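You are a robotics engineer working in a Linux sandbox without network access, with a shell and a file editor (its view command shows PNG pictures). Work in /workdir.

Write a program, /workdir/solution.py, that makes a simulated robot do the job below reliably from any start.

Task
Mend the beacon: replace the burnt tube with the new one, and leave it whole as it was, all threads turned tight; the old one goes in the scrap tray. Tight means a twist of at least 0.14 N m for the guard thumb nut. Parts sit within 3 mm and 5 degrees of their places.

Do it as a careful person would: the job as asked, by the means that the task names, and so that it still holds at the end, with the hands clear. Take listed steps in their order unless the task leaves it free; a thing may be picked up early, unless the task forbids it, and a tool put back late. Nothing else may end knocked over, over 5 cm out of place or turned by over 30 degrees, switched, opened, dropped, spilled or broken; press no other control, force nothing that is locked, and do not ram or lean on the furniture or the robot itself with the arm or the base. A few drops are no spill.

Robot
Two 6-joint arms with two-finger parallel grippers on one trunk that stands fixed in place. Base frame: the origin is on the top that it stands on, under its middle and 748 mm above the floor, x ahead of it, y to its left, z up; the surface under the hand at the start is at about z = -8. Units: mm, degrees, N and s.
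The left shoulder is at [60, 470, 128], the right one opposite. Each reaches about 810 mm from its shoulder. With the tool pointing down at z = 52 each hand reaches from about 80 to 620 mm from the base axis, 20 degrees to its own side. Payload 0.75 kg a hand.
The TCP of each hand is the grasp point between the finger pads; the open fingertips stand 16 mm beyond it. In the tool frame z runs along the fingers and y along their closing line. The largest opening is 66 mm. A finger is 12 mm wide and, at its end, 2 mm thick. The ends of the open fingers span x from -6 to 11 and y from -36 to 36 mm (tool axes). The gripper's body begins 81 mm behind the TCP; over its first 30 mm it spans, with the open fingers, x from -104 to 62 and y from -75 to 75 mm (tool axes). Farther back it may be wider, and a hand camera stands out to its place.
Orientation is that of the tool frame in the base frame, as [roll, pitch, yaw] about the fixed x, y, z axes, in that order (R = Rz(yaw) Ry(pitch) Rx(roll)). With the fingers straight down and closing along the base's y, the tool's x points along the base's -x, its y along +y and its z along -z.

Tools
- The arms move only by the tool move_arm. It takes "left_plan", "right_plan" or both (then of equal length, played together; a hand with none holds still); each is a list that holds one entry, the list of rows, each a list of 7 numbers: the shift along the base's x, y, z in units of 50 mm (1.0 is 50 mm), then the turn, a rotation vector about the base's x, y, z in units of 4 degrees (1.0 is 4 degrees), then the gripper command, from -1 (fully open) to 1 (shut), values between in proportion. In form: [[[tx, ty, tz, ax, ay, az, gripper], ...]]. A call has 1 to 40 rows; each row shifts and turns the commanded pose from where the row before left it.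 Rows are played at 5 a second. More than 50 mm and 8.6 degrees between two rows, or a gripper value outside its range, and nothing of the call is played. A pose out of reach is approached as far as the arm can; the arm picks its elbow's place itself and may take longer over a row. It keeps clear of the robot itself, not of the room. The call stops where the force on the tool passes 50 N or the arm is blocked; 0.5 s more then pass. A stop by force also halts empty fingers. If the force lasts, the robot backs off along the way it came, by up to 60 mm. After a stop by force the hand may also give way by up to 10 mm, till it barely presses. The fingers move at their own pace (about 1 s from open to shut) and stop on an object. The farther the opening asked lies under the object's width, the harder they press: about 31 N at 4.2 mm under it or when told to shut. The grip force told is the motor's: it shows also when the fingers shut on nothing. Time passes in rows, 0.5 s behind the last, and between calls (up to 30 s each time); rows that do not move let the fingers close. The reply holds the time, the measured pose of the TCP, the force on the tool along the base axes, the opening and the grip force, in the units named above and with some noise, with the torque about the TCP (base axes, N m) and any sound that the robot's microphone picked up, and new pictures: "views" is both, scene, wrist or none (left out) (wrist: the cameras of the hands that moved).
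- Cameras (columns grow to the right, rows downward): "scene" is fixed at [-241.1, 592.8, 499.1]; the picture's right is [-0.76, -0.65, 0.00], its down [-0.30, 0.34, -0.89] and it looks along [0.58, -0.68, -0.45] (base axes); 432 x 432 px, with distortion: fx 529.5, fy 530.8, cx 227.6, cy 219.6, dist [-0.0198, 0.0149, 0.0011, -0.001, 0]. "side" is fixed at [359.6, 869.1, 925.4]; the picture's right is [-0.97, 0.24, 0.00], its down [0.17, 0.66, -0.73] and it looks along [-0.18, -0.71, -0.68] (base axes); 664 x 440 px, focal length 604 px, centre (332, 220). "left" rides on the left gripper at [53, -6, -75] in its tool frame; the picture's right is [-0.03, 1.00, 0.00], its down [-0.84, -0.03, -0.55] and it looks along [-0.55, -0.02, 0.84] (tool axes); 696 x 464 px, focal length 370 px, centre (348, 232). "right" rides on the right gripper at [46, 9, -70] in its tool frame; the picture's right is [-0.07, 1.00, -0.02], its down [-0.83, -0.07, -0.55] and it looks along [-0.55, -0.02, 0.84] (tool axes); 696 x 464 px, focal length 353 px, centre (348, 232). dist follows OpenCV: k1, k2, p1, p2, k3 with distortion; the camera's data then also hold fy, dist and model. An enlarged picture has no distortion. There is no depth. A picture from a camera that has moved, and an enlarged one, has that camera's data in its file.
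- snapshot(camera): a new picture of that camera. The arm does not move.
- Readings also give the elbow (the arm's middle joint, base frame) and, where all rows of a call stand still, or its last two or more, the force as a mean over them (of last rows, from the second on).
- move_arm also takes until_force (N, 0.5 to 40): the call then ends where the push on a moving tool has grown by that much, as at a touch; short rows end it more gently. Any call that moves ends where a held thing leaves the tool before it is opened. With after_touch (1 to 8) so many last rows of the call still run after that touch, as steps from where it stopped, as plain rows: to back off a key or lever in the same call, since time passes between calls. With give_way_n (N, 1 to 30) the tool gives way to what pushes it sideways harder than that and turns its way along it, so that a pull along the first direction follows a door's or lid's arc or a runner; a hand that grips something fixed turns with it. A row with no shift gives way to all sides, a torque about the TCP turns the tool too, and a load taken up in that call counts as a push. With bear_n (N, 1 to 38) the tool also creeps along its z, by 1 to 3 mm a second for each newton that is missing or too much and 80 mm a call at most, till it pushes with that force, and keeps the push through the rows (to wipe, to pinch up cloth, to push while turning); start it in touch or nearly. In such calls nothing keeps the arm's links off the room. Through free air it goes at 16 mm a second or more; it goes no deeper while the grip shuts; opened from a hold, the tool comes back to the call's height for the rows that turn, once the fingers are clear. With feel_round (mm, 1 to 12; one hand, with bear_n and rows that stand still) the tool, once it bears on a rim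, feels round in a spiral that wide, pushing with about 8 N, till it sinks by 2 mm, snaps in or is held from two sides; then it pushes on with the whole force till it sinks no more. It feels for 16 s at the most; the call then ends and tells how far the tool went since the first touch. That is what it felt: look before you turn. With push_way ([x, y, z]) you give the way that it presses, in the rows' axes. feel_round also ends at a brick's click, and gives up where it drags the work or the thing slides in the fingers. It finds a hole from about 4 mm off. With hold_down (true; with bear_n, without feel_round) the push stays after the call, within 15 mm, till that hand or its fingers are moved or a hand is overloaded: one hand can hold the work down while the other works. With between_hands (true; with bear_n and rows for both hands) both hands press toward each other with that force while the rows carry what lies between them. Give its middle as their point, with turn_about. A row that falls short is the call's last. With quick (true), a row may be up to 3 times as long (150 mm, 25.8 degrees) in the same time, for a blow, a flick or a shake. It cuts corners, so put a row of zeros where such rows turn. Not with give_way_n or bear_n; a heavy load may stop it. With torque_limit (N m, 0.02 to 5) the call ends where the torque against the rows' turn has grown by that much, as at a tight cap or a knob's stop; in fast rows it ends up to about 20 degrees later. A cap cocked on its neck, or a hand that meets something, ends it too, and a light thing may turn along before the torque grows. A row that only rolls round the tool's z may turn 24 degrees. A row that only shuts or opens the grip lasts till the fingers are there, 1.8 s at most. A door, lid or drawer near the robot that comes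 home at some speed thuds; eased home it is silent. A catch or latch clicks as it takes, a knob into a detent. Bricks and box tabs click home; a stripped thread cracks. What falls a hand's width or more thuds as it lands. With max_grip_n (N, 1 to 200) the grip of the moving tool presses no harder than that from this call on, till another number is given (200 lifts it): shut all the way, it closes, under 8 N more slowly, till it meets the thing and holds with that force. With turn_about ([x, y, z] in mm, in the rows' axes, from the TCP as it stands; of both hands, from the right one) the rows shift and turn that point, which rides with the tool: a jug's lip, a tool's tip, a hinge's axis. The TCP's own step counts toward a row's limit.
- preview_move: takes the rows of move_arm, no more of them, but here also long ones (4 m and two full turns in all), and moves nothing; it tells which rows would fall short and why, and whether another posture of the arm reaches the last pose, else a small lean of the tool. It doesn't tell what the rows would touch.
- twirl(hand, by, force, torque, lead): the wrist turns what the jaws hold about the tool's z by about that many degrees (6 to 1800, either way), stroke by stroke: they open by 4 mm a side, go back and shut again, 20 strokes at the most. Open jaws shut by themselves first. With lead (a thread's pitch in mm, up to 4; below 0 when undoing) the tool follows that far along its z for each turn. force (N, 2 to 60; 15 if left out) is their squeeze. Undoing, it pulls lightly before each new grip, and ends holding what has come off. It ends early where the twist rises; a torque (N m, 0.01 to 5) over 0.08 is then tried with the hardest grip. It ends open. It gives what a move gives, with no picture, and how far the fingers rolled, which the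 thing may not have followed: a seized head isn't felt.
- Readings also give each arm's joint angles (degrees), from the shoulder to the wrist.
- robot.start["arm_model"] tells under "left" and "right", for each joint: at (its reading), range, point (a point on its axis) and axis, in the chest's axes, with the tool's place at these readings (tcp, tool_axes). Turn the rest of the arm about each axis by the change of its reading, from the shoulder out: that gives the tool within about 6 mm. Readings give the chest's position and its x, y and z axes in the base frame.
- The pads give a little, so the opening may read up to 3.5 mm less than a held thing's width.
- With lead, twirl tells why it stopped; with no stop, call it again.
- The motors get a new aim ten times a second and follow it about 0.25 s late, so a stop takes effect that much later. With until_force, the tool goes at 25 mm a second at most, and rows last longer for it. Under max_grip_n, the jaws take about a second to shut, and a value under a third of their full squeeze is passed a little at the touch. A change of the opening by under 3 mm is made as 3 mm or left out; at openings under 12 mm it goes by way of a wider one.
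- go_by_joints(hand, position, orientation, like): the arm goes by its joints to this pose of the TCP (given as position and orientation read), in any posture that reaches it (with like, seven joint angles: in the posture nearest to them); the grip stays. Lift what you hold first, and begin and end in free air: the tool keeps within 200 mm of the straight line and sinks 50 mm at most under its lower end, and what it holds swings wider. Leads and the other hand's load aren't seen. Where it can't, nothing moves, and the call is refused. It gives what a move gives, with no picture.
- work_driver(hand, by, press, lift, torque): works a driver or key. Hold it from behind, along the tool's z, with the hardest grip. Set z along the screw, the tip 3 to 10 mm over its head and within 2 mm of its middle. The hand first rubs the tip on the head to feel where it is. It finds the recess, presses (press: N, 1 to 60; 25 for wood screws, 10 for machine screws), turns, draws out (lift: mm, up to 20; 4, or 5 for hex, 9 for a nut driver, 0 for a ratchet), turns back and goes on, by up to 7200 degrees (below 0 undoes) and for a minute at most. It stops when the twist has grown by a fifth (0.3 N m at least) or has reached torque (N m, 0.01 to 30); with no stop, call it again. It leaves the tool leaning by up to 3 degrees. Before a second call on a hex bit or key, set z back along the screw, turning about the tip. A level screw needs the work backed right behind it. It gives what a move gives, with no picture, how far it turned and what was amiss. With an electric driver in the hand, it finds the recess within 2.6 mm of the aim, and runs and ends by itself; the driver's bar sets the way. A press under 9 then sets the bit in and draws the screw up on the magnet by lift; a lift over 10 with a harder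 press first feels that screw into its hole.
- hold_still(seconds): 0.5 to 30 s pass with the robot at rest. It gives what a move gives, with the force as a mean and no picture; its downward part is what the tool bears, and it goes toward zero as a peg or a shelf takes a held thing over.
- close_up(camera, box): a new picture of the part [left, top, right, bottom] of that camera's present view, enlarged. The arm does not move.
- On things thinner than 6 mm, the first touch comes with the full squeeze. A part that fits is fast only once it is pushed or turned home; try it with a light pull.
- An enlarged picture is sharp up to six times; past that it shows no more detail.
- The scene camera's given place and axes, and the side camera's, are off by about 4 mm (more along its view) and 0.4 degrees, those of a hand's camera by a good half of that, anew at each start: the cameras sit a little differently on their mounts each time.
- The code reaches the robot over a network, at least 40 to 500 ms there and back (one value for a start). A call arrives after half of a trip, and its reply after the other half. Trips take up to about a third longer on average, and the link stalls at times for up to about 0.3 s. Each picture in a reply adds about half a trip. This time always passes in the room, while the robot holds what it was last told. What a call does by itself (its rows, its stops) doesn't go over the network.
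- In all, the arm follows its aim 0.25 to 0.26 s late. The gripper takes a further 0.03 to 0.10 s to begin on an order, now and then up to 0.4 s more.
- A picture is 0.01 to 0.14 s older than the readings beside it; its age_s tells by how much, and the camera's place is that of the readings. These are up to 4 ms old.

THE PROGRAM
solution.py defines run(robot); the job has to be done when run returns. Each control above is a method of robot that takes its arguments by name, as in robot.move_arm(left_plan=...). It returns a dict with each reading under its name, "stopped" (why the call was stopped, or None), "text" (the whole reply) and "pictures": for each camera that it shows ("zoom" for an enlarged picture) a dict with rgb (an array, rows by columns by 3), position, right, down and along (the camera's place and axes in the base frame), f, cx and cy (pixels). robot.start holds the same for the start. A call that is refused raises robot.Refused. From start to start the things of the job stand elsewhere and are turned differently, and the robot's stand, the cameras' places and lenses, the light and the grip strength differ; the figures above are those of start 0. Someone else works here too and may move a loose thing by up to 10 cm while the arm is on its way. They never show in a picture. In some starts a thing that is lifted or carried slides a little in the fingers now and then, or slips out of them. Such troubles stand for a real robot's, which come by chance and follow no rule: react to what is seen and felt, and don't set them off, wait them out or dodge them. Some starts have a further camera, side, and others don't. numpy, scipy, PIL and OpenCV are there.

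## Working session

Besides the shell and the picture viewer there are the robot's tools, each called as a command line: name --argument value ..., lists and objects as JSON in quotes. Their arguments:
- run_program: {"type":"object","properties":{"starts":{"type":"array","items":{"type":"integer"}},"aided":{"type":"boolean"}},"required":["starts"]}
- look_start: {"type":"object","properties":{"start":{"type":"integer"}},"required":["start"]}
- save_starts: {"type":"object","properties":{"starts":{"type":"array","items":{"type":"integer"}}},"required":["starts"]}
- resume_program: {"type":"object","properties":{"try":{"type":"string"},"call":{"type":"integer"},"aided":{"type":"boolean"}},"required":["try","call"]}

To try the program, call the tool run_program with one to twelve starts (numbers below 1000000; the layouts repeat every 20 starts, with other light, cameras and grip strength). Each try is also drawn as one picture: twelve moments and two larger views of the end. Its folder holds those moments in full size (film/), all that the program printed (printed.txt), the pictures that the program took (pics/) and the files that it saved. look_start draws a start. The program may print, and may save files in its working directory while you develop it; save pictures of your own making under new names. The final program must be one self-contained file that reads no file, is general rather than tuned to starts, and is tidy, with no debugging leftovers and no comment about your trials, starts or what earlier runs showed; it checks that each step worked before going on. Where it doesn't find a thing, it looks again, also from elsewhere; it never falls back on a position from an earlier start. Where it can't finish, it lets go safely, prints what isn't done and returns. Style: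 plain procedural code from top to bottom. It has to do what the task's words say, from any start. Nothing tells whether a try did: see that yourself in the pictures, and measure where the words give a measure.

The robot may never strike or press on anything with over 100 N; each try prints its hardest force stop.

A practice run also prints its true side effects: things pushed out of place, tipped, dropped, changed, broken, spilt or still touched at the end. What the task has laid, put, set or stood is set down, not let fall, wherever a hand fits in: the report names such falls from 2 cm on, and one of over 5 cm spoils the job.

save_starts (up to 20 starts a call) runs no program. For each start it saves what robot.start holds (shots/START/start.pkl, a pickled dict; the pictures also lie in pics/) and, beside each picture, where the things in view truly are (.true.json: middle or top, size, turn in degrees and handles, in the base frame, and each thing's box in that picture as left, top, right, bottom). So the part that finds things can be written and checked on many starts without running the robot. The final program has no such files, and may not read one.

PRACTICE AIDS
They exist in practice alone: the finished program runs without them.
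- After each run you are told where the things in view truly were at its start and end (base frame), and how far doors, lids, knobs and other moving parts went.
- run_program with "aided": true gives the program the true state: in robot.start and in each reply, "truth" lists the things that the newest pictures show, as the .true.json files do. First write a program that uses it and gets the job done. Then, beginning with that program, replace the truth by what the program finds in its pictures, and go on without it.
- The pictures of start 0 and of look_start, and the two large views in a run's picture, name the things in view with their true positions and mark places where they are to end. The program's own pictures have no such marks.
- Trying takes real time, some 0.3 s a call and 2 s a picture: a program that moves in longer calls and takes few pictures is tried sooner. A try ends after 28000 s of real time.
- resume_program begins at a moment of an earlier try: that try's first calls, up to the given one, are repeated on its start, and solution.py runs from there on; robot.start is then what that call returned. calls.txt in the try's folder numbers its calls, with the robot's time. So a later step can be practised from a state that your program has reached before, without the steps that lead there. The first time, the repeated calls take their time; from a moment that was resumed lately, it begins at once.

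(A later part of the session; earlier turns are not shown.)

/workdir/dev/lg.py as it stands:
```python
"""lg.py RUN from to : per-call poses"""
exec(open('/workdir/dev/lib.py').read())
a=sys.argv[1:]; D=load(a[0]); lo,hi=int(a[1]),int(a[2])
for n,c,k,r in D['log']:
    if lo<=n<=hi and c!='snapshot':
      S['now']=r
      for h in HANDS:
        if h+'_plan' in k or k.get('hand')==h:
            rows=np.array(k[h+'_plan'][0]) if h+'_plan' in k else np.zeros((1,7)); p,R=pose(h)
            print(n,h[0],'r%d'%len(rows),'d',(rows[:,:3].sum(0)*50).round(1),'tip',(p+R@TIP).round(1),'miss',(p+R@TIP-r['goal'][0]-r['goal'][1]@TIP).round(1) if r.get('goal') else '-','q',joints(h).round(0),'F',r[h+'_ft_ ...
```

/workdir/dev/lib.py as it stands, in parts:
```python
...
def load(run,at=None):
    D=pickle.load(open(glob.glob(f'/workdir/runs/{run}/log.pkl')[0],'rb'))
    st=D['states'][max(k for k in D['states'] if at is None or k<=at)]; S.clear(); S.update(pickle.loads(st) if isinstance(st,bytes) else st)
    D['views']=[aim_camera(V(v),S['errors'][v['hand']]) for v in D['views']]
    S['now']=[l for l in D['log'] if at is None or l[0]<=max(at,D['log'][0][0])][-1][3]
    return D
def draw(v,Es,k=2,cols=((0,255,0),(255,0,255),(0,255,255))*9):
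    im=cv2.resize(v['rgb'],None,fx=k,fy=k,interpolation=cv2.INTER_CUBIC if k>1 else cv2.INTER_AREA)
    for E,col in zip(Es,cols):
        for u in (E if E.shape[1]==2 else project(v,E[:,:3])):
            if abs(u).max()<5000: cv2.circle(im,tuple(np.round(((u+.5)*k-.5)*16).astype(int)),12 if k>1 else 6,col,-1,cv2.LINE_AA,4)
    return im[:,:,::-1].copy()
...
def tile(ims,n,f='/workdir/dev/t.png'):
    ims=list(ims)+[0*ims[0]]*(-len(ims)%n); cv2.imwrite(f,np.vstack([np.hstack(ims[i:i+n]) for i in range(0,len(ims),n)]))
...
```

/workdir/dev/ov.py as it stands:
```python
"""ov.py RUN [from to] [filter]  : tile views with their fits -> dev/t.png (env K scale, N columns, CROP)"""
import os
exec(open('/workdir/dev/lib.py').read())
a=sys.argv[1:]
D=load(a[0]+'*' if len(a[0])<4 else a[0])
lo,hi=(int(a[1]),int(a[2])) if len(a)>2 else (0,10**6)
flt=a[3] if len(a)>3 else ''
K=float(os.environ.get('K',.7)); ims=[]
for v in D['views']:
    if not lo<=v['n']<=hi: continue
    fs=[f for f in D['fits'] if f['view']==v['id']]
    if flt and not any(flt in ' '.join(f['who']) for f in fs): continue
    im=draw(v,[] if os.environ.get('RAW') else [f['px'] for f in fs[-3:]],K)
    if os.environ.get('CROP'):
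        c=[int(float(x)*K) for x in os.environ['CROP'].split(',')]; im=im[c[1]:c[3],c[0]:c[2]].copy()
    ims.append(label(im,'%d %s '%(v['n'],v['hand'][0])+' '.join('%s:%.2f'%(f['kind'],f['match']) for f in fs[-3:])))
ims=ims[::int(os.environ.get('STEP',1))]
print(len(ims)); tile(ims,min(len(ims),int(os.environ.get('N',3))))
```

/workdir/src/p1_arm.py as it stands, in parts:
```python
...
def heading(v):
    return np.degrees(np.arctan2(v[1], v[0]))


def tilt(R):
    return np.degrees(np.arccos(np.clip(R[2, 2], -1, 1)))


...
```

View /workdir/dev/t.png

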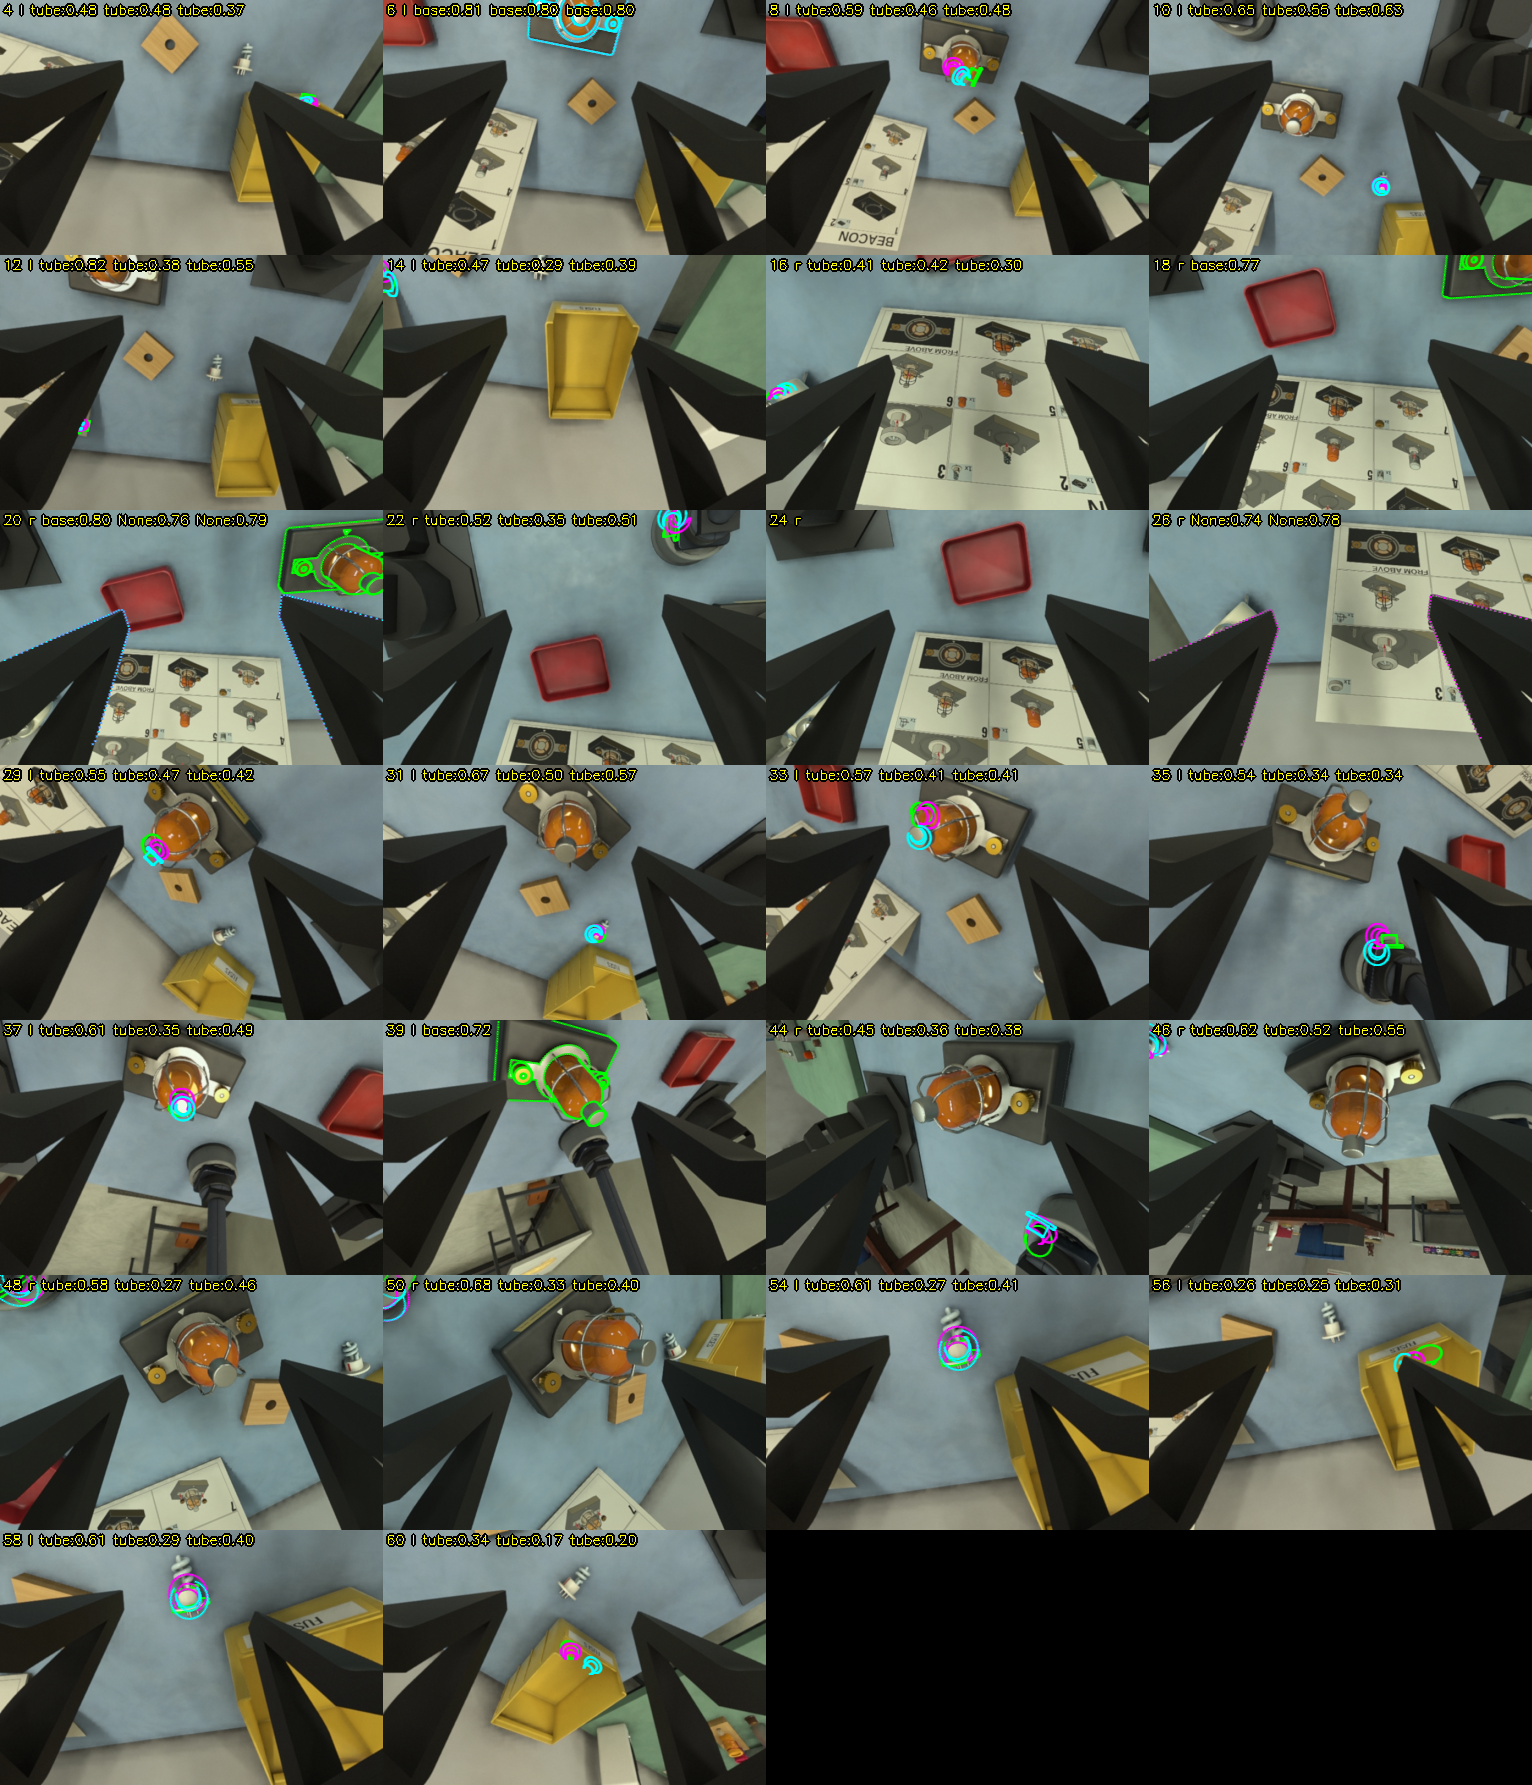

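```bash
cd /workdir && cat src/p3* src/p4*
```

```text
# ---------------------------------------------------------------- pictures

def aim_camera(view, errors):
    """Give a view the camera's true pose."""
    p, R = corrected(view["hand"], view["read"], errors)
    view["C"] = p + R @ (view["mount"][0] + errors[9:12])
    view["R"] = R @ turn(errors[12:15]) @ view["mount"][1]
    view["fingers"] = dict(view["fingers"], p=p, R=R)
    return view


def look(hand):
    picture = call("snapshot", camera=hand)["pictures"][hand]
    p, R = read_pose(hand)
    axes = np.array([picture["right"], picture["down"], picture["along"]]).T
    view = dict(hand=hand, read=(p, R), fingers=fingers(p, R, opening(hand)),
                mount=(R.T @ (picture["position"] - p), R.T @ Rotation.from_matrix(axes).as_matrix()),
                image=cv2.GaussianBlur(picture["rgb"].astype(np.float32), (0, 0), 0.8),
                f=picture["f"], centre=np.array([picture["cx"], picture["cy"]]) - 0.5)
    return aim_camera(view, S["errors"][hand])


def project(view, points):
    seen = (points - view["C"]) @ view["R"]
    return seen[..., :2] / np.maximum(seen[..., 2:], 1e-3) * view["f"] + view["centre"]


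def at_height(view, pixel, z):
    ray = view["R"] @ np.r_[(pixel - view["centre"]) / view["f"], 1]
    return view["C"] + ray * (z - view["C"][2]) / ray[2]


def in_view(view, pixels):
    return ((pixels > 2) & (pixels < np.array(view["image"].shape[1::-1]) - 3)).all(-1)


def sample(image, pixels):
    """The image's values at any array of pixels."""
    flat = np.zeros((pixels.size // 2048 + 1, 1024, 2), np.float32)
    flat.flat[:pixels.size] = pixels.clip(-9, 9999).ravel()
    values = cv2.remap(image, flat, None, cv2.INTER_LINEAR, borderMode=cv2.BORDER_REPLICATE)
    values = values.reshape((-1,) + image.shape[2:])[:pixels.size // 2]
    return values.reshape(pixels.shape[:-1] + image.shape[2:])


def hues(view):
    """Red over green and green over blue, as logarithms."""
    return -np.diff(np.log(cv2.GaussianBlur(view["image"], (0, 0), 1) + 8))


def bare_table(view):
    """1 where the picture has the table's colour."""
    if "table" not in view:
        alike = norm(hues(view) - S["table hue"][view["hand"]]) < 0.085
        light = view["image"].mean(-1)
        alike &= light > 45
        alike &= light > 0.5 * np.median(light[alike] if alike.any() else 0)
        view["table"] = cv2.medianBlur(alike.astype(np.uint8), 5).astype(np.float32)
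    return view["table"]


def plain(view):
    """Where the picture is white or grey."""
    return norm(hues(view) - S["table hue"][view["hand"]] - [0.16, 0.14]) < 0.13


def redness(view):
    hue = hues(view) - S["table hue"][view["hand"]]
    return np.float32((hue[..., 0] > 0.6) & (hue[..., 1] < 0.6))


def blobs(mask, least):
    """The pixels of each patch in a mask, the largest first."""
    count, labels, stats, _ = cv2.connectedComponentsWithStats(mask.astype(np.uint8))
    order = sorted(range(1, count), key=lambda i: -stats[i, cv2.CC_STAT_AREA])
    return [np.argwhere(labels == i)[:, ::-1] for i in order if stats[i, cv2.CC_STAT_AREA] > least]


# ---------------------------------------------------------- fitting shapes

def hidden(t, points, camera, margin):
    """Which points a thing hides from a camera."""
    points, camera = to_local(t, points), to_local(t, camera)
    result = np.zeros(len(points), bool)
    for s in t["shape"][0]:
        if s["opaque"]:
            a = points @ s["planes"][:, :3].T + s["planes"][:, 3] - margin
            b = s["planes"] @ np.r_[camera, 1] - margin
            crossing = a / np.where(abs(a - b) < 1e-9, 1e-9, a - b)
            enters = np.where(a > b, crossing, 0).max(1, initial=0)
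            result |= enters < np.where(a <= b, crossing, 1).min(1, initial=1)
    return result


def edges(view, t, others=()):
    """The edges of a thing that a view should show."""
    solids, creases = t["shape"]
    camera, found = to_local(t, view["C"]), list(creases)
    for s in solids:
        if s["seen"]:
            ahead = unit(s["points"].mean(0) - camera)
            across = unit(np.cross(ahead, [0.6, 0.1, 0.2]))
            seen = (s["points"] - camera) @ np.array([across, np.cross(ahead, across), ahead]).T
            flat = (1000 * seen[:, :2] / np.maximum(seen[:, 2:], 1)).astype(np.float32)
            rim = cv2.convexHull(flat, clockwise=True, returnPoints=False)[:, 0]
            found.append(outline(s["points"][rim], s["step"], s["shade"]))
    E = np.vstack(found)
    E = np.c_[to_world(t, E[:, :3]), E[:, 3:6] @ t["R"].T, E[:, 6]]
    E = E[~hidden(t, E[:, :3], view["C"], -0.3)]
    for other in others:
        E = E[~hidden(other, E[:, :3], view["C"], 0.7)]
    return E


def shown(view, t):
    """The share of a thing's edges that is in the picture and clear of the fingers."""
    pixels = project(view, edges(view, t, [view["fingers"]])[:, :3])
    return in_view(view, pixels).sum() / max(len(edges(view, t)), 1)


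def edge_pixels(view, E):
    pixels = project(view, E[:, :3])
    along = unit(project(view, E[:, :3] + 0.2 * E[:, 3:6]) - pixels)
    return pixels, along[:, ::-1] * [-1, 1]


def match_edges(view, E, reach):
    """For each edge point: itself, its pixel and normal, the way to the picture's edge, a weight."""
    E = E[in_view(view, project(view, E[:, :3]))]
    pixels, normals = edge_pixels(view, E)
    steps = np.arange(-reach - 1.5, reach + 1.6, 0.5)
    across = pixels[:, None] + steps[:, None] * normals[:, None]
    along = (normals[:, ::-1] * [1.5, -1.5])[:, None]
    profile = sum(sample(view["image"], across + k * along) for k in (-1, 0, 1)) / 3
    change = profile[:, 2:] - profile[:, :-2]
    slope, steps = norm(change), steps[2:-2]
    before, here, after = slope[:, :-2], slope[:, 1:-1], slope[:, 2:]
    peak = (here >= before) & (here > after) & (change[:, 1:-1].sum(-1) * E[:, 6:] <= 0)
    merit = peak * np.sqrt(np.clip(here - 3, 0, 40)) * np.exp(-(steps / reach) ** 2)
    best = np.arange(len(E)), merit.argmax(1)
    found = merit[best] > 0
    finer = 0.25 * (before - after)[best] / np.minimum((before - 2 * here + after)[best], -1e-6)
    weights = np.clip((here[best] - 3) / 6, 0, 1) * found
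    return E[:, :3], pixels, normals, steps[best[1]] + finer * found, weights


def robust_step(J, misses, weights, spread, x, sigma):
    """A least-squares step that discounts stray edges and keeps x within about sigma."""
    step = np.zeros(len(x))
    for _ in range(4):
        w = 0.3 * weights / (spread + (misses - J @ step) ** 2 / spread) ** 2
        step = np.linalg.solve(J.T @ (J * w[:, None]) + np.diag(1 / sigma ** 2),
                               J.T @ (w * misses) - x / sigma ** 2)
    return step


def moved(t, x):
    return dict(t, p=t["p"] + x[:3], R=turn(x[3:6]) @ t["R"])


def fit(views, t, sigma, others=(), reaches=(6, 4, 3, 2, 2)):
    """Shift and turn a thing, by about sigma, onto its edges. "match" is the share found."""
    sigma, x = np.maximum(sigma, 1e-3), np.zeros(6)
    for reach in reaches:
        now, rows = moved(t, x), []
        for view in views:
            E = edges(view, now, [*others, view["fingers"]])
            points, _, normals, misses, weights = match_edges(view, E, reach)
            seen = (points - view["C"]) @ view["R"]
            slope = np.c_[normals, -(normals * seen[:, :2]).sum(1) / seen[:, 2]]
            slope = slope * view["f"] / seen[:, 2:] @ view["R"].T
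            rows.append(np.c_[slope, np.radians(np.cross(points - now["p"], slope)), misses, weights])
        rows = np.vstack(rows)
        J, misses, weights = rows[:, :6], rows[:, 6], rows[:, 7]
        step = robust_step(J, misses, weights, reach / 2, x, sigma)
        x += step
    return dict(moved(t, x), match=weights @ (abs(misses - J @ step) < 1) / max(len(rows), 40))


def best_match(things):
    return max(filter(None, things), default=None, key=lambda t: t["match"])


def edge_field(view):
    """The direction of the edges round each pixel, as a doubled angle."""
    if "field" not in view:
        gx, gy = cv2.Sobel(view["image"], -1, 1, 0) / 8, cv2.Sobel(view["image"], -1, 0, 1) / 8
        xx, xy, yy = (gx * gx).sum(2), (gx * gy).sum(2), (gy * gy).sum(2)
        field = np.dstack([xx - yy, 2 * xy]) / (xx + yy + 30)[..., None]
        view["field"] = cv2.GaussianBlur(field, (0, 0), 1.5)
    return view["field"]


def search(view, guesses, span, sigma, others=(), tries=4):
    """Slide each guess over a span in x, y and z, and fit the likeliest places."""
    step = 3 * norm(guesses[0]["p"] - view["C"]) / view["f"]
    ticks = [np.arange(-int(s / step), int(s / step) + 1) * step for s in span]
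    shifts = np.stack(np.meshgrid(*ticks), -1).reshape(-1, 3)
    likely = []
    for t in guesses:
        E = edges(view, t, others)
        E = E[::max(1, len(E) // 90)]
        nx, ny = edge_pixels(view, E)[1].T
        pixels = project(view, E[:, :3] + shifts[:, None])
        agreement = (sample(edge_field(view), pixels) * np.c_[nx * nx - ny * ny, 2 * nx * ny]).sum(-1)
        score = (agreement * in_view(view, pixels)).sum(1) / max(len(E), 1)
        for _ in range(tries):
            best = shifts[score.argmax()]
            likely.append((score.max(), dict(t, p=t["p"] + best)))
            score[norm(shifts - best) < 2.5 * step] = -1
    likely.sort(key=lambda pair: -pair[0])
    return best_match(fit([view], t, sigma, others) for _, t in likely[:tries])


def spun(t, angles):
    return [dict(t, R=yawed(angle) @ t["R"]) for angle in angles]


def raised(t, by):
    return dict(t, p=t["p"] + UP * by)


# --------------------------------------------------- the table and its map

CELL = 5
GRID = np.stack(np.meshgrid(np.arange(-200, 700, CELL), np.arange(-650, 700, CELL), 0.0,
                            indexing="ij"), -1)[:, :, 0]
HOME = {"left": np.array([330.0, 380, 330]), "right": np.array([310.0, -330, 330])}


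def table_height():
    return S["level"] - BASE_HEIGHT * S["size"]


def cells(points):
    index = np.round((points[..., :2] - GRID[0, 0, :2]) / CELL).astype(int)
    return np.clip(index, 0, np.array(GRID.shape[:2]) - 1)


def body(t):
    return to_world(t, np.vstack([s["points"] for s in t["shape"][0]]))


def footprint(points):
    """The cells under a convex body."""
    rim = cv2.convexHull(cells(points)[:, ::-1].astype(np.int32))
    return cv2.fillConvexPoly(np.zeros(GRID.shape[:2], np.uint8), rim, 1) > 0


def distance_from(mask):
    return ndimage.distance_transform_edt(~mask) * CELL


def carve(views):
    """Map the heights of all that is not known by name: what hides the bare table is solid."""
    heights = np.full(GRID.shape[:2], 300.0)
    paper = np.zeros(GRID.shape[:2])
    for view in views:
        for z in range(288, -1, -12):
            pixels = project(view, GRID + UP * (table_height() + z))
            empty = in_view(view, pixels) & (sample(bare_table(view), pixels) > 0.9)
            heights[empty] = np.minimum(heights[empty], z)
        vote = (view["image"].mean(-1) > 60) * np.where(plain(view), 1, -1)
        paper += in_view(view, pixels) * sample(vote.astype(np.float32), pixels)
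    depth = np.zeros(GRID.shape[1])
    for i in range(cells(np.array([150, 0]))[0], len(GRID)):  # the leaflet leans back from its foot
        depth = (depth + CELL) * (heights[i] > 0)
        heights[i] = np.minimum(heights[i], np.where(paper[i] > 0, 20, 140) + 1.6 * depth)
    heights = ndimage.median_filter(heights, 3)
    heights[(GRID[..., 0] < 30) & (abs(GRID[..., 1]) < 350)] = 0  # open air behind the table
    for t in S["things"].values():
        heights[distance_from(footprint(body(t))) < 18] = 0
    S["fixed"] = heights


def height_map(but=()):
    """How high things stand over the table, leaving out those named."""
    heights = S["fixed"].copy()
    x, y = GRID[..., 0], GRID[..., 1]
    heights[np.hypot(x, y) < 60] = 110  # the mast's foot
    heights[(x < 25) & (abs(y) < 30)] = 600  # and its pole
    for name, t in S["things"].items():
        for s in t["shape"][0] if name not in but else ():
            points = to_world(t, s["points"])
            under = footprint(points)
            heights[under] = np.maximum(heights[under], points[:, 2].max() - table_height())
    return heights


def hand_points(p, R, width):
    """Points all over the hand, but for its fingertips."""
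    tip, middle, root = finger_sections(width)
    finger = np.vstack([*np.linspace(tip, middle, 7)[1:], root])
    return p + np.vstack([finger, finger * [1, -1, 1], HAND_POINTS]) @ R.T


def crowding(heights, p, R, width):
    """0 where the hand has room to spare, growing as it comes near things or into them."""
    points = hand_points(p, R, width)
    total = 0
    for spread, weight in ((0, 1), (8, 0.3), (18, 0.05)):
        near = (points + hoop(spread, 0, count=6)[:, None]).reshape(-1, 3)
        depth = heights[tuple(cells(near).T)] + table_height() + 5 - near[:, 2]
        total += weight * np.clip(depth.max(), 0, 20)
    return total


def hardship(hand, heights, p, R, width=66):
    return strain(hand, p, R) + crowding(heights, p, R, width)


def facing(target, R, distance):
    """Where the TCP has to be for its camera to show a target clear of the fingers."""
    return target - R @ (CAMERA + distance * np.array([-0.36, 0, 0.93]))


def survey(shift=0):
    """Look over the whole table from above with both hands."""
    for hand in HANDS:
        p, R = pose(hand)
        move(hand, [p[0] - 20, p[1], 330], R)
    views = []
    for hand, side in zip(HANDS, (1, -1)):
        for x, y, lean in ((320, 200, 10), (210, 110, 10), (90, 100, 0), (90, 170, 22), (220, 240, 15)):
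            move(hand, [x, side * (y + shift), 330], down(180, -lean), 45)
            views.append(look(hand))
        move(hand, HOME[hand], down(180), 45)
        views.append(look(hand))
        seen = np.vstack([hues(v)[v["image"].mean(-1) > 60] for v in views if v["hand"] == hand])
        counts = ndimage.gaussian_filter(np.histogram2d(*seen.T, 100, [[-1, 1], [-1, 1]])[0], 1)
        common = np.argwhere((counts == ndimage.maximum_filter(counts, 7)) & (counts > 0.2 * counts.max()))
        S["table hue"][hand] = min(common, key=sum) / 50 - 0.99  # the bluest common colour
    return views


# ------------------------------------------------------------- calibration

def whole_beacon(p, R):
    return dict(thing("base", p, R), shape=assembly(S["fitted"]))


def sight_beacon(views):
    """Find the whole beacon by its amber dome; give the views that agree on it, each with its fit."""
    found = []
    for view in views:
        hue = hues(view)
        amber = ndimage.binary_closing((hue[..., 0] > 0.3) & (hue[..., 1] > 0.7), iterations=4)
        for blob in blobs(amber, 400)[:3]:
            guess = whole_beacon(at_height(view, blob.mean(0), 75) - UP * 45, np.eye(3))
            t = search(view, spun(guess, range(-180, 0, 9)), [20, 20, 0], [9, 9, 15, 3, 3, 5],
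                       [view["fingers"]])
            if t["match"] > 0.5 and shown(view, t) > 0.4:
                found.append((view, t))
    if not found:
        return []
    best = max(found, key=lambda pair: pair[1]["match"] * shown(*pair))[1]
    found = [(view, t if t["R"][:, 0] @ best["R"][:, 0] > 0 else dict(t, R=t["R"] @ yawed(180)))
             for view, t in found]
    return [(view, t) for view, t in found
            if norm(t["p"] - best["p"]) < 90 and t["R"][:, 0] @ best["R"][:, 0] > 0.97]


def calibrate(sightings):
    """Find both arms' errors, and the beacon's place and size, from views of it and of the fingers."""
    def unpack(x):
        base = dict(whole_beacon(x[30:33], yawed(x[33])), size=1 + x[34])
        return dict(left=x[:15], right=x[15:30]), base

    def misses(x, pairs):
        errors, base = unpack(x)
        result = []
        for view, on_base, points, targets, normals, _ in pairs:
            aim_camera(view, errors[view["hand"]])
            pixels = project(view, to_world(base if on_base else view["fingers"], points))
            result.append(((targets - pixels) * normals).sum(1))
        return np.concatenate(result)

    arm_sigma = [1.5, 1.5, 1.5, 3, 3, 3, 1, 1, 1, 2.2, 2.2, 2.2, 0.2, 0.2, 0.2]
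    sigma = np.array(arm_sigma * 2 + [1e4, 1e4, 1e4, 1e4, 0.03])
    x = np.r_[np.zeros(30), sightings[-1][1]["p"], heading(sightings[-1][1]["R"][:, 0]), 0]
    fits = [(view, True, dict(t)) for view, t in sightings]
    for view in S["finger views"]:
        fits.append((view, False, fit([dict(view, fingers=NOTHING)], view["fingers"], [3, 3, 3, 0, 0, 0],
                                      reaches=(14, 10, 6, 4, 3, 2))))
    for reach, spreads in ((3, (50, 10, 3, 1)), (3, (1, 1)), (2, (0.7, 0.7))):
        pairs = []
        for view, on_base, t in fits:
            E = edges(view, t, [view["fingers"]] * on_base)
            points, pixels, normals, way, weights = match_edges(view, E, reach)
            pairs.append((view, on_base, to_local(t, points), pixels + normals * way[:, None], normals, weights))
        weights = np.concatenate([pair[-1] for pair in pairs])
        for spread in spreads:
            now = misses(x, pairs)
            J = np.array([now - misses(x + nudge, pairs) for nudge in np.eye(len(x)) / 1000]).T * 1000
            x += robust_step(J, now, weights * max(spread, 1) ** 2, spread, x, sigma)
        left = misses(x, pairs)
        errors, base = unpack(x)
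        fits = [(view, on_base, base if on_base else view["fingers"]) for view, on_base, _ in fits]
    S.update(errors=errors, size=base["size"], base=base, level=base["p"][2])
    S["things"]["base"] = base
    return np.mean(abs(left[weights > 0]) < 1)


def close_sightings(hand, count):
    """See the beacon from near by, in postures as unlike one another as there is room for."""
    heights, target = height_map(), S["base"]["p"] + UP * 20
    home = heading(SHOULDER[hand] - target)
    turns = [leaning(lean, home + side) @ down(yaw) for lean in (0, 15, 30, 45)
             for side in (-60, -30, 0, 30, 60) for yaw in home + np.arange(-100, 101, 25)]
    poses = [(facing(target, R, distance), R) for R in turns for distance in (215, 270)]
    poses = [(p, R) for p, R in poses if p[2] > target[2] + 125 and hardship(hand, heights, p, R) == 0]
    postures = np.array([joints_for(hand, *pair) for pair in poses]).reshape(-1, 6) * [1, 2, 2, 1.5, 1.5, 0.6]
    chosen = [postures[:, 1].argmax()] if poses else []
    while 0 < len(chosen) < count:
        chosen.append(norm(postures[:, None] - postures[chosen]).min(1).argmax())
    sightings = []
    for i in sorted(set(chosen), key=lambda i: postures[i, 5]):
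        if not sightings:
            move(hand, (poses[i][0] + HOME[hand] * [1, 1, 1.3]) / 2, down(180), 45)
        move(hand, *poses[i], 40)
        view = look(hand)
        t = search(view, [S["base"]], [20, 20, 0], [9, 9, 9, 3, 3, 3], [view["fingers"]])
        sightings.append((view, t))
    move(hand, (pose(hand)[0] + HOME[hand] * [1, 1, 1.3]) / 2, down(180), 45)
    move(hand, HOME[hand], down(180), 45)
    return [(view, t) for view, t in sightings if t["match"] > 0.45]


def take_bearings():
    """Survey the table, calibrate the arms on the beacon and give the views."""
    views = survey()
    sightings = sight_beacon(views)
    if not sightings:
        views += survey(60)
        sightings = sight_beacon(views)
    if not sightings:
        raise RuntimeError("the beacon was not found")
    S["finger views"] = views[2::3]
    calibrate(sightings)
    carve([aim_camera(view, S["errors"][view["hand"]]) for view in views])
    sightings = [(view, S["base"]) for view, _ in sightings]
    S["main"] = min(HANDS, key=lambda hand: norm(SHOULDER[hand] - S["base"]["p"]))
    for hand in HANDS:
        closer = close_sightings(hand, 6 if hand == S["main"] else 4)
        sightings += closer
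        views += [view for view, _ in closer]
    if calibrate(sightings) < 0.6:
        raise RuntimeError("the views of the beacon do not agree")
    arrow = [sum(sample(view["image"], project(view, to_world(S["base"], [0, y, 0]))).sum()
                 for view, _ in sightings) for y in (-43.5, 43.5)]
    if arrow[1] > arrow[0]:  # the base's -y is the side with the white arrow
        S["base"]["R"] = S["base"]["R"] @ yawed(180)
    return [aim_camera(view, S["errors"][view["hand"]]) for view in views]
```

```bash
cd /workdir && cat src/p2*; cat > dev/t6.py <<'E'
exec(open('/workdir/dev/lib.py').read())
D=load('044_start26',54)
ims=[]
for v in D['views']:
    if v['n'] in (54,58):
        fs=[f for f in D['fits'] if f['view']==v['id']]
        for f in fs: print(v['n'],f['who'],f['p'],heading(f['R'][:,2]),tilt(f['R']),f['match'])
        print([t for t in v['truth'] if 'new' in t['name']])
        f=max(fs,key=lambda f:f['match']); c=f['px'].mean(0).astype(int)
        for E in ([],[f['px']]):
            im=draw(v,E,4); ims.append(im[4*max(0,c[1]-100):,4*(c[0]-70):][:640,:560])
for v in D['views']:
    if 100<=v['n']<=104:
        fs=[f for f in D['fits'] if f['view']==v['id']]; f=max(fs,key=lambda f:f['match']); c=f['px'].mean(0).astype(int); print(v['n'],f['match'])
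        im=draw(v,[f['px']],4); ims.append(im[4*max(0,c[1]-100):,4*(c[0]-70):][:640,:560])
tile(ims,3)
E
python dev/t6.py
```

```text
# ------------------------------------------------------------------ shapes
# A shape is a list of convex solids and a list of creases. An edge is a row:
# point, direction, shade (1: lighter inside, -1: darker inside, 0: either).

def outline(corners, step=1.5, shade=0):
    corners = np.array(corners, float)
    sides = np.roll(corners, -1, axis=0) - corners
    run = np.r_[0, np.cumsum(norm(sides))]
    at = np.arange(step / 2, run[-1], step)
    i = np.searchsorted(run, at) - 1
    along = unit(sides[i])
    return np.c_[corners[i] + along * (at - run[i])[:, None], along, np.full(len(at), shade)]


def hoop(r, z, x=0, count=36):
    a = np.linspace(0, 2 * np.pi, count, endpoint=False)
    return np.c_[x + r * np.cos(a), r * np.sin(a), np.full(count, z)]


def circle(r, z, x=0, shade=0):
    return outline(hoop(r, z, x, 90), np.clip(r / 10, 1.2, 3), shade)


def solid(points, shade=0, step=1.5, seen=True, opaque=True):
    points = np.array(points, float)
    planes = np.unique(ConvexHull(points).equations.round(3), axis=0)
    return dict(points=points, planes=planes, shade=shade, step=step, seen=seen, opaque=opaque)


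def lathe(profile, x=0, **looks):
    return solid(np.vstack([hoop(r, z, x) for r, z in profile]), **looks)


def box(xs, ys, zs):
    return np.array([[x, y, z] for x in xs for y in ys for z in zs], float)


def slab(x, y, r, profile):
    """A block with round corners, given by how far its side steps in at each height."""
    corners = box((r - x, x - r), (r - y, y - r), (0,))
    return solid([c + point for c in corners for inset, z in profile
                  for point in hoop(r - inset, z, count=16) if (point * c > -1).all()], step=2.5)


COVERS = ("ring", "lens", "dome", "guard")  # from the tube outwards
STUDS = (60, -60)
GUARD_RIM = circle(38.95, 2.4)
GUARD_TABS = outline([[71.7, 10.7, 2.4], [-71.7, 10.7, 2.4], [-71.7, -10.7, 2.4], [71.7, -10.7, 2.4]], 2)
ARROW = outline([[0, -39.6, 0], [-4.6, -45.9, 0], [4.6, -45.9, 0]], 1, 1)
SHAPES = {
    "base": ([slab(79.7, 50.6, 5.8, [(4.75, 0), (1.4, -1.4), (0, -4.75), (0.1, -26.2), (1, -28.3)])]
             + [lathe([(2.9, 4.9), (2.9, 20.4), (1.9, 21.7)], x, shade=1) for x in STUDS]
             + [lathe([(7.7, 0), (7.7, 4.9)], x, shade=-1) for x in STUDS],
             [circle(34.4, 3.85, shade=-1), ARROW]),
    "tube": ([lathe([(19.85, 0), (19.85, 3.1)]),
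              lathe([(11.85, 3.1), (11.85, 18.2), (11.05, 19)]),
              lathe([(5, 19), (9.5, 26), (9.5, 47), (3, 50)], seen=False)],
             [circle(11.45, 18.6)]),
    "ring": ([lathe([(19.6, 0), (20.15, 11.35), (12.25, 15)])], [circle(20.15, 11.35), circle(12.25, 15)]),
    "lens": ([lathe([(22.7, 0), (23.15, 5), (23.15, 56.5), (20.6, 60.15)])], []),
    "dome": ([lathe([(32.9, 4.6), (32.9, 4.7)]),
              lathe([(27.15, 4.7), (27.15, 62.6), (23.2, 70), (8, 74.5)])], []),
    "guard": ([lathe([(11.35, 76.4), (11.35, 91.4), (10.35, 92.4)]),
               lathe([(35, 3), (35, 70), (20, 80)], seen=False, opaque=False),
               lathe([(38.95, 0), (38.95, 2.4)], seen=False),
               solid(box((-71.7, 71.7), (-10.7, 10.7), (0, 2.4)), seen=False)],
              [GUARD_RIM[abs(GUARD_RIM[:, 1]) > 9.3], GUARD_TABS[abs(GUARD_TABS[:, 0]) > 38],
               circle(28.3, 2.4), circle(10.95, 92)] + [circle(3.4, 2.4, x) for x in STUDS]),
    "nut": ([lathe([(10.35, 2.5), (10.35, 13.3)], step=1)], [circle(10.35, 13.3), circle(3.2, 13.3)]),
    "tray": ([solid(box((-75, 75), (-59, 59), (0, 39)))], []),
}
BLOCK = SHAPES["base"][0][0]
BASE_HEIGHT = 34
SEAT = {"tube": 0, "ring": 3.1, "lens": 0, "dome": 0, "guard": 5, "nut": 7.2}  # over the base's top
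NOTHING = dict(p=np.zeros(3), R=np.eye(3), size=1, shape=([], []))
HAND_POINTS = np.vstack([  # the rail, the two camera brackets and the wrist
    box((-19, 0, 19), np.linspace(-76, 76, 11), (-75,)),
    box((42, 62), (-15, 0, 15), (-72, -95)),
    box((-104, -80, -55), (-25, 0, 25), (-100, -125, -150)),
    box((-32, 32), (-38, 0, 38), (-120, -160, -200, -235))])
CAMERA = np.array([50, 0, -73])  # about where a hand's camera is, tool frame


def finger_sections(width):
    """The corners of one finger at its tip, its middle and its root."""
    sections = (box((-1.7, 8.35), (0, 1.66), (16,)), box((-17.5, 17.7), (4.2, 21.3), (-30,)),
                box((-29, 29), (5, 28), (-40, -60)))
    return [corners + [0, width / 2 + 0.25, 0] for corners in sections]


def fingers(p, R, width):
    tip, middle, root = finger_sections(width)
    solids = [solid(np.vstack([middle, end]) * [1, side, 1], shade=-1, seen=end is tip)
              for side in (1, -1) for end in (tip, root)]
    return dict(p=p, R=R, size=1, shape=(solids, []))


def thing(kind, p, R):
    return dict(kind=kind, p=np.array(p, float), R=R, size=S["size"], shape=SHAPES[kind])


def to_world(t, points):
    return t["p"] + np.asarray(points) @ t["R"].T * t["size"]


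def to_local(t, points):
    return (points - t["p"]) @ t["R"] / t["size"]


def along_with(t, other, p, R):
    """The pose that is to another thing as (p, R) is to t."""
    return to_world(other, to_local(t, p)), other["R"] @ t["R"].T @ R


def seated(kind, x=0):
    """A part in its place on the base."""
    return thing(kind, to_world(S["base"], [x, 0, SEAT[kind]]), S["base"]["R"])


def assembly(parts):
    """The shape of the base with parts, given as (kind, x), in their places."""
    solids, creases = map(list, SHAPES["base"])
    for kind, x in parts:
        at = np.array([x, 0, SEAT[kind]])
        for s in SHAPES[kind][0]:
            planes = np.c_[s["planes"][:, :3], s["planes"] @ np.r_[-at, 1]]
            solids.append(dict(s, points=s["points"] + at, planes=planes))
        creases += [crease + np.r_[at, 0, 0, 0, 0] for crease in SHAPES[kind][1]]
    return solids, creases

54 ['find', 'look_closely', 'see'] [360.03 328.06  12.48] 177.01864762708917 102.31498314451221 0.6158612024420026
54 ['search_rests', 'best_match', '<genexpr>'] [360.   328.07  12.63] 177.04768566464827 102.53099680314347 0.6098646035045385
54 ['search_rests', 'best_match', '<genexpr>'] [349.23 328.57   4.73] 160.92736296005486 0.018535737638465912 0.2735821184561108
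54 ['search_rests', 'best_match', '<genexpr>'] [353.71 328.06   5.59] 172.05154464172188 35.8909411162944 0.4101492594813277
[{'name': 'new tube', 'centre': [342.0, 327.0, 12.0], 'size': [40.0, 40.0, 62.0], 'yaw': 120.0, 'tilt': 103, 'foot_top_z': [-19.0, 44.0]}]
58 ['find', 'look_closely', 'see'] [354.55 327.48   4.5 ] 165.14706767103593 35.96625885445297 0.34967682957186463
58 ['search_rests', 'best_match', '<genexpr>'] [360.23 328.29  12.74] 177.1110921743316 102.4365643790916 0.6119031322140225
58 ['search_rests', 'best_match', '<genexpr>'] [349.53 328.57   4.53] 118.58398986145372 0.009535376244298602 0.287046941468583
58 ['search_rests', 'best_match', '<genexpr>'] [356.28 327.81   4.95] 168.58380095271394 35.570043847916246 0.39569866795230796
[{'name': 'new tube', 'centre': [342.0, 327.0, 12.0], 'size': [40.0, 40.0, 62.0], 'yaw': 120.0, 'tilt': 103, 'foot_top_z': [-19.0, 44.0]}]
101 0.5788875989530279
103 0.8932211807993955
```

View /workdir/dev/t.png

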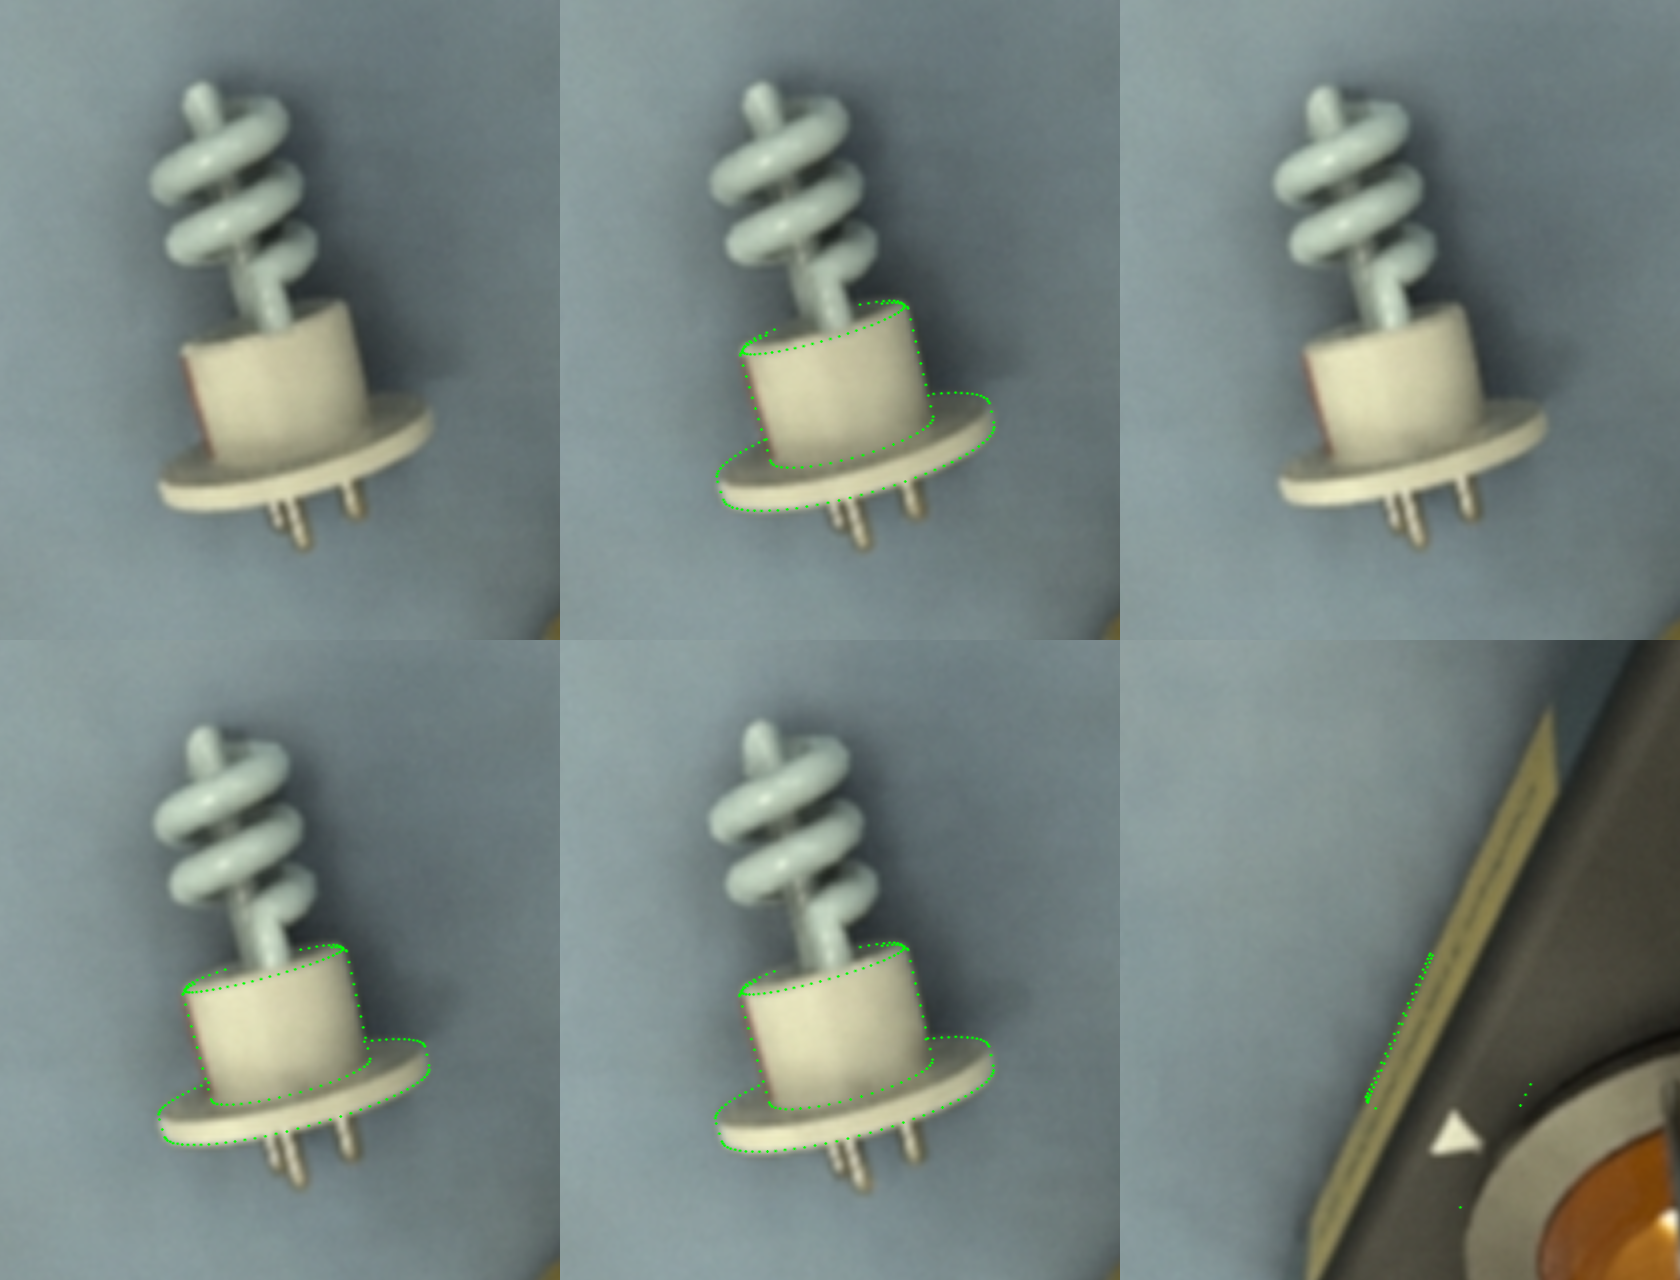

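```bash
cd /workdir && python dev/lg.py 044_start32 816 833 | cut -c1-230; K=.55 N=4 python dev/ov.py 044_start32 816 850
```

```text
816 l r2 d [17.3 -4.6 -1.2] tip [234.6 200.8 115.1] miss [-0.1  0.7  0.8] q [-57.   8. 102.   3.  73. -50.] F [-4.3, 4.5, -1.3] T 0.05 w 65.5 0.1  
817 l r2 d [0. 0. 0.] tip [235.1 200.7 115. ] miss - q [-57.   8. 102.   3.  73. -50.] F [-4.0, 3.5, -1.8] T 0.04 w 36.5 0.0  
818 l r9 d [157.5 166.5  -6.1] tip [400.6 367.5 106.4] miss [-0.1 -1.6 -1.9] q [-17.  15.  95.   3.  74.  19.] F [-5.4, 1.4, -1.6] T 0.04 w 36.5 0.0  
819 l r1 d [-3.3  2.7 -7.2] tip [400.8 369.  103.1] miss [ 0.2 -0.2  0.3] q [-17.  15.  96.   3.  73.  20.] F [2.1, -0.5, 1.9] T 0.04 w 36.5 0.0  
821 l r1 d [ -0.1   0.2 -12.8] tip [400.5 369.4  91.8] miss [-0.2  0.1  0.7] q [-17.  15.  97.   3.  70.  20.] F [0.9, -0.2, 3.0] T -0.01 w 36.5 0.1  
822 l r1 d [  0.   -0.6 -12. ] tip [400.1 369.4  80.5] miss [-0.6  0.1  0.7] q [-17.  16.  99.   3.  68.  20.] F [0.5, -0.3, 2.2] T -0.03 w 36.5 0.0  
823 l r1 d [ 0.7  0.3 -1.7] tip [400.4 369.7  78.7] miss [-0.3  0.4 -0.1] q [-17.  16.  99.   3.  68.  20.] F [1.7, -0.9, 3.0] T -0.01 w 36.5 0.1  
824 l r1 d [-0.  -1.2 -5.1] tip [400.7 368.5  73.5] miss [ 0.  -0.8 -0.2] q [-17.  16. 100.   3.  66.  20.] F [-0.8, -0.8, 1.8] T 0.03 w 36.5 0.1  
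825 l r1 d [ 0.1  1.  -2.7] tip [400.5 368.6  70.4] miss [-0.2 -0.7 -0.4] q [-17.  17. 100.   3.  66.  20.] F [0.9, -1.5, 2.0] T 0.09 w 36.5 0.1  
826 l r2 d [0. 0. 0.] tip [400.6 368.9  70. ] miss - q [-17.  17. 100.   3.  66.  20.] F [2.5, -1.2, 3.2] T 0.03 w 21.2 21.6  
827 l r3 d [ 3.3 -0.5 34.2] tip [399.1 370.2  92.6] miss [-1.5  1.3 -2.3] q [-17.  15.  97.   3.  71.  20.] F [0.9, 0.3, -3.4] T -0.01 w 21.2 21.9  
828 l r5 d [-3.6  1.8 97.8] tip [398.4 370.4 188.5] miss [-0.8  0.2 -1.5] q [-17.  11.  84.   3.  89.  20.] F [0.7, 0.4, -1.2] T -0.01 w 0.0 25.0 stopped in row 5 (left hand): the held thing left the tool; the commanded pose is no
829 l r2 d [-0.7  0.2 35.6] tip [398.4 370.1 216.1] miss [-0.  -0.4 -2.4] q [-17.  11.  78.   3.  94.  20.] F [0.4, 0.2, -3.1] T 0.05 w 0.0 24.5  
830 l r2 d [0. 0. 0.] tip [397.7 370.1 217.4] miss - q [-17.  11.  78.   3.  95.  20.] F [-1.6, 0.8, -3.5] T 0.0 w 36.0 0.0  
831 l r10 d [-176.1 -166.9  -93.2] tip [213.3 200.7 134.5] miss [ 0.6 -0.5 -2.2] q [-60.   4. 102.   3.  76. -53.] F [1.5, 0.4, 2.3] T -0.04 w 36.0 0.0  
833 l r2 d [25.4 -2.6  7.1] tip [234.5 199.3 135.4] miss [-0.1 -0.6 -1.6] q [-57.   7.  99.   3.  77. -50.] F [-4.0, 3.2, -1.6] T 0.05 w 36.0 0.1  
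8
```

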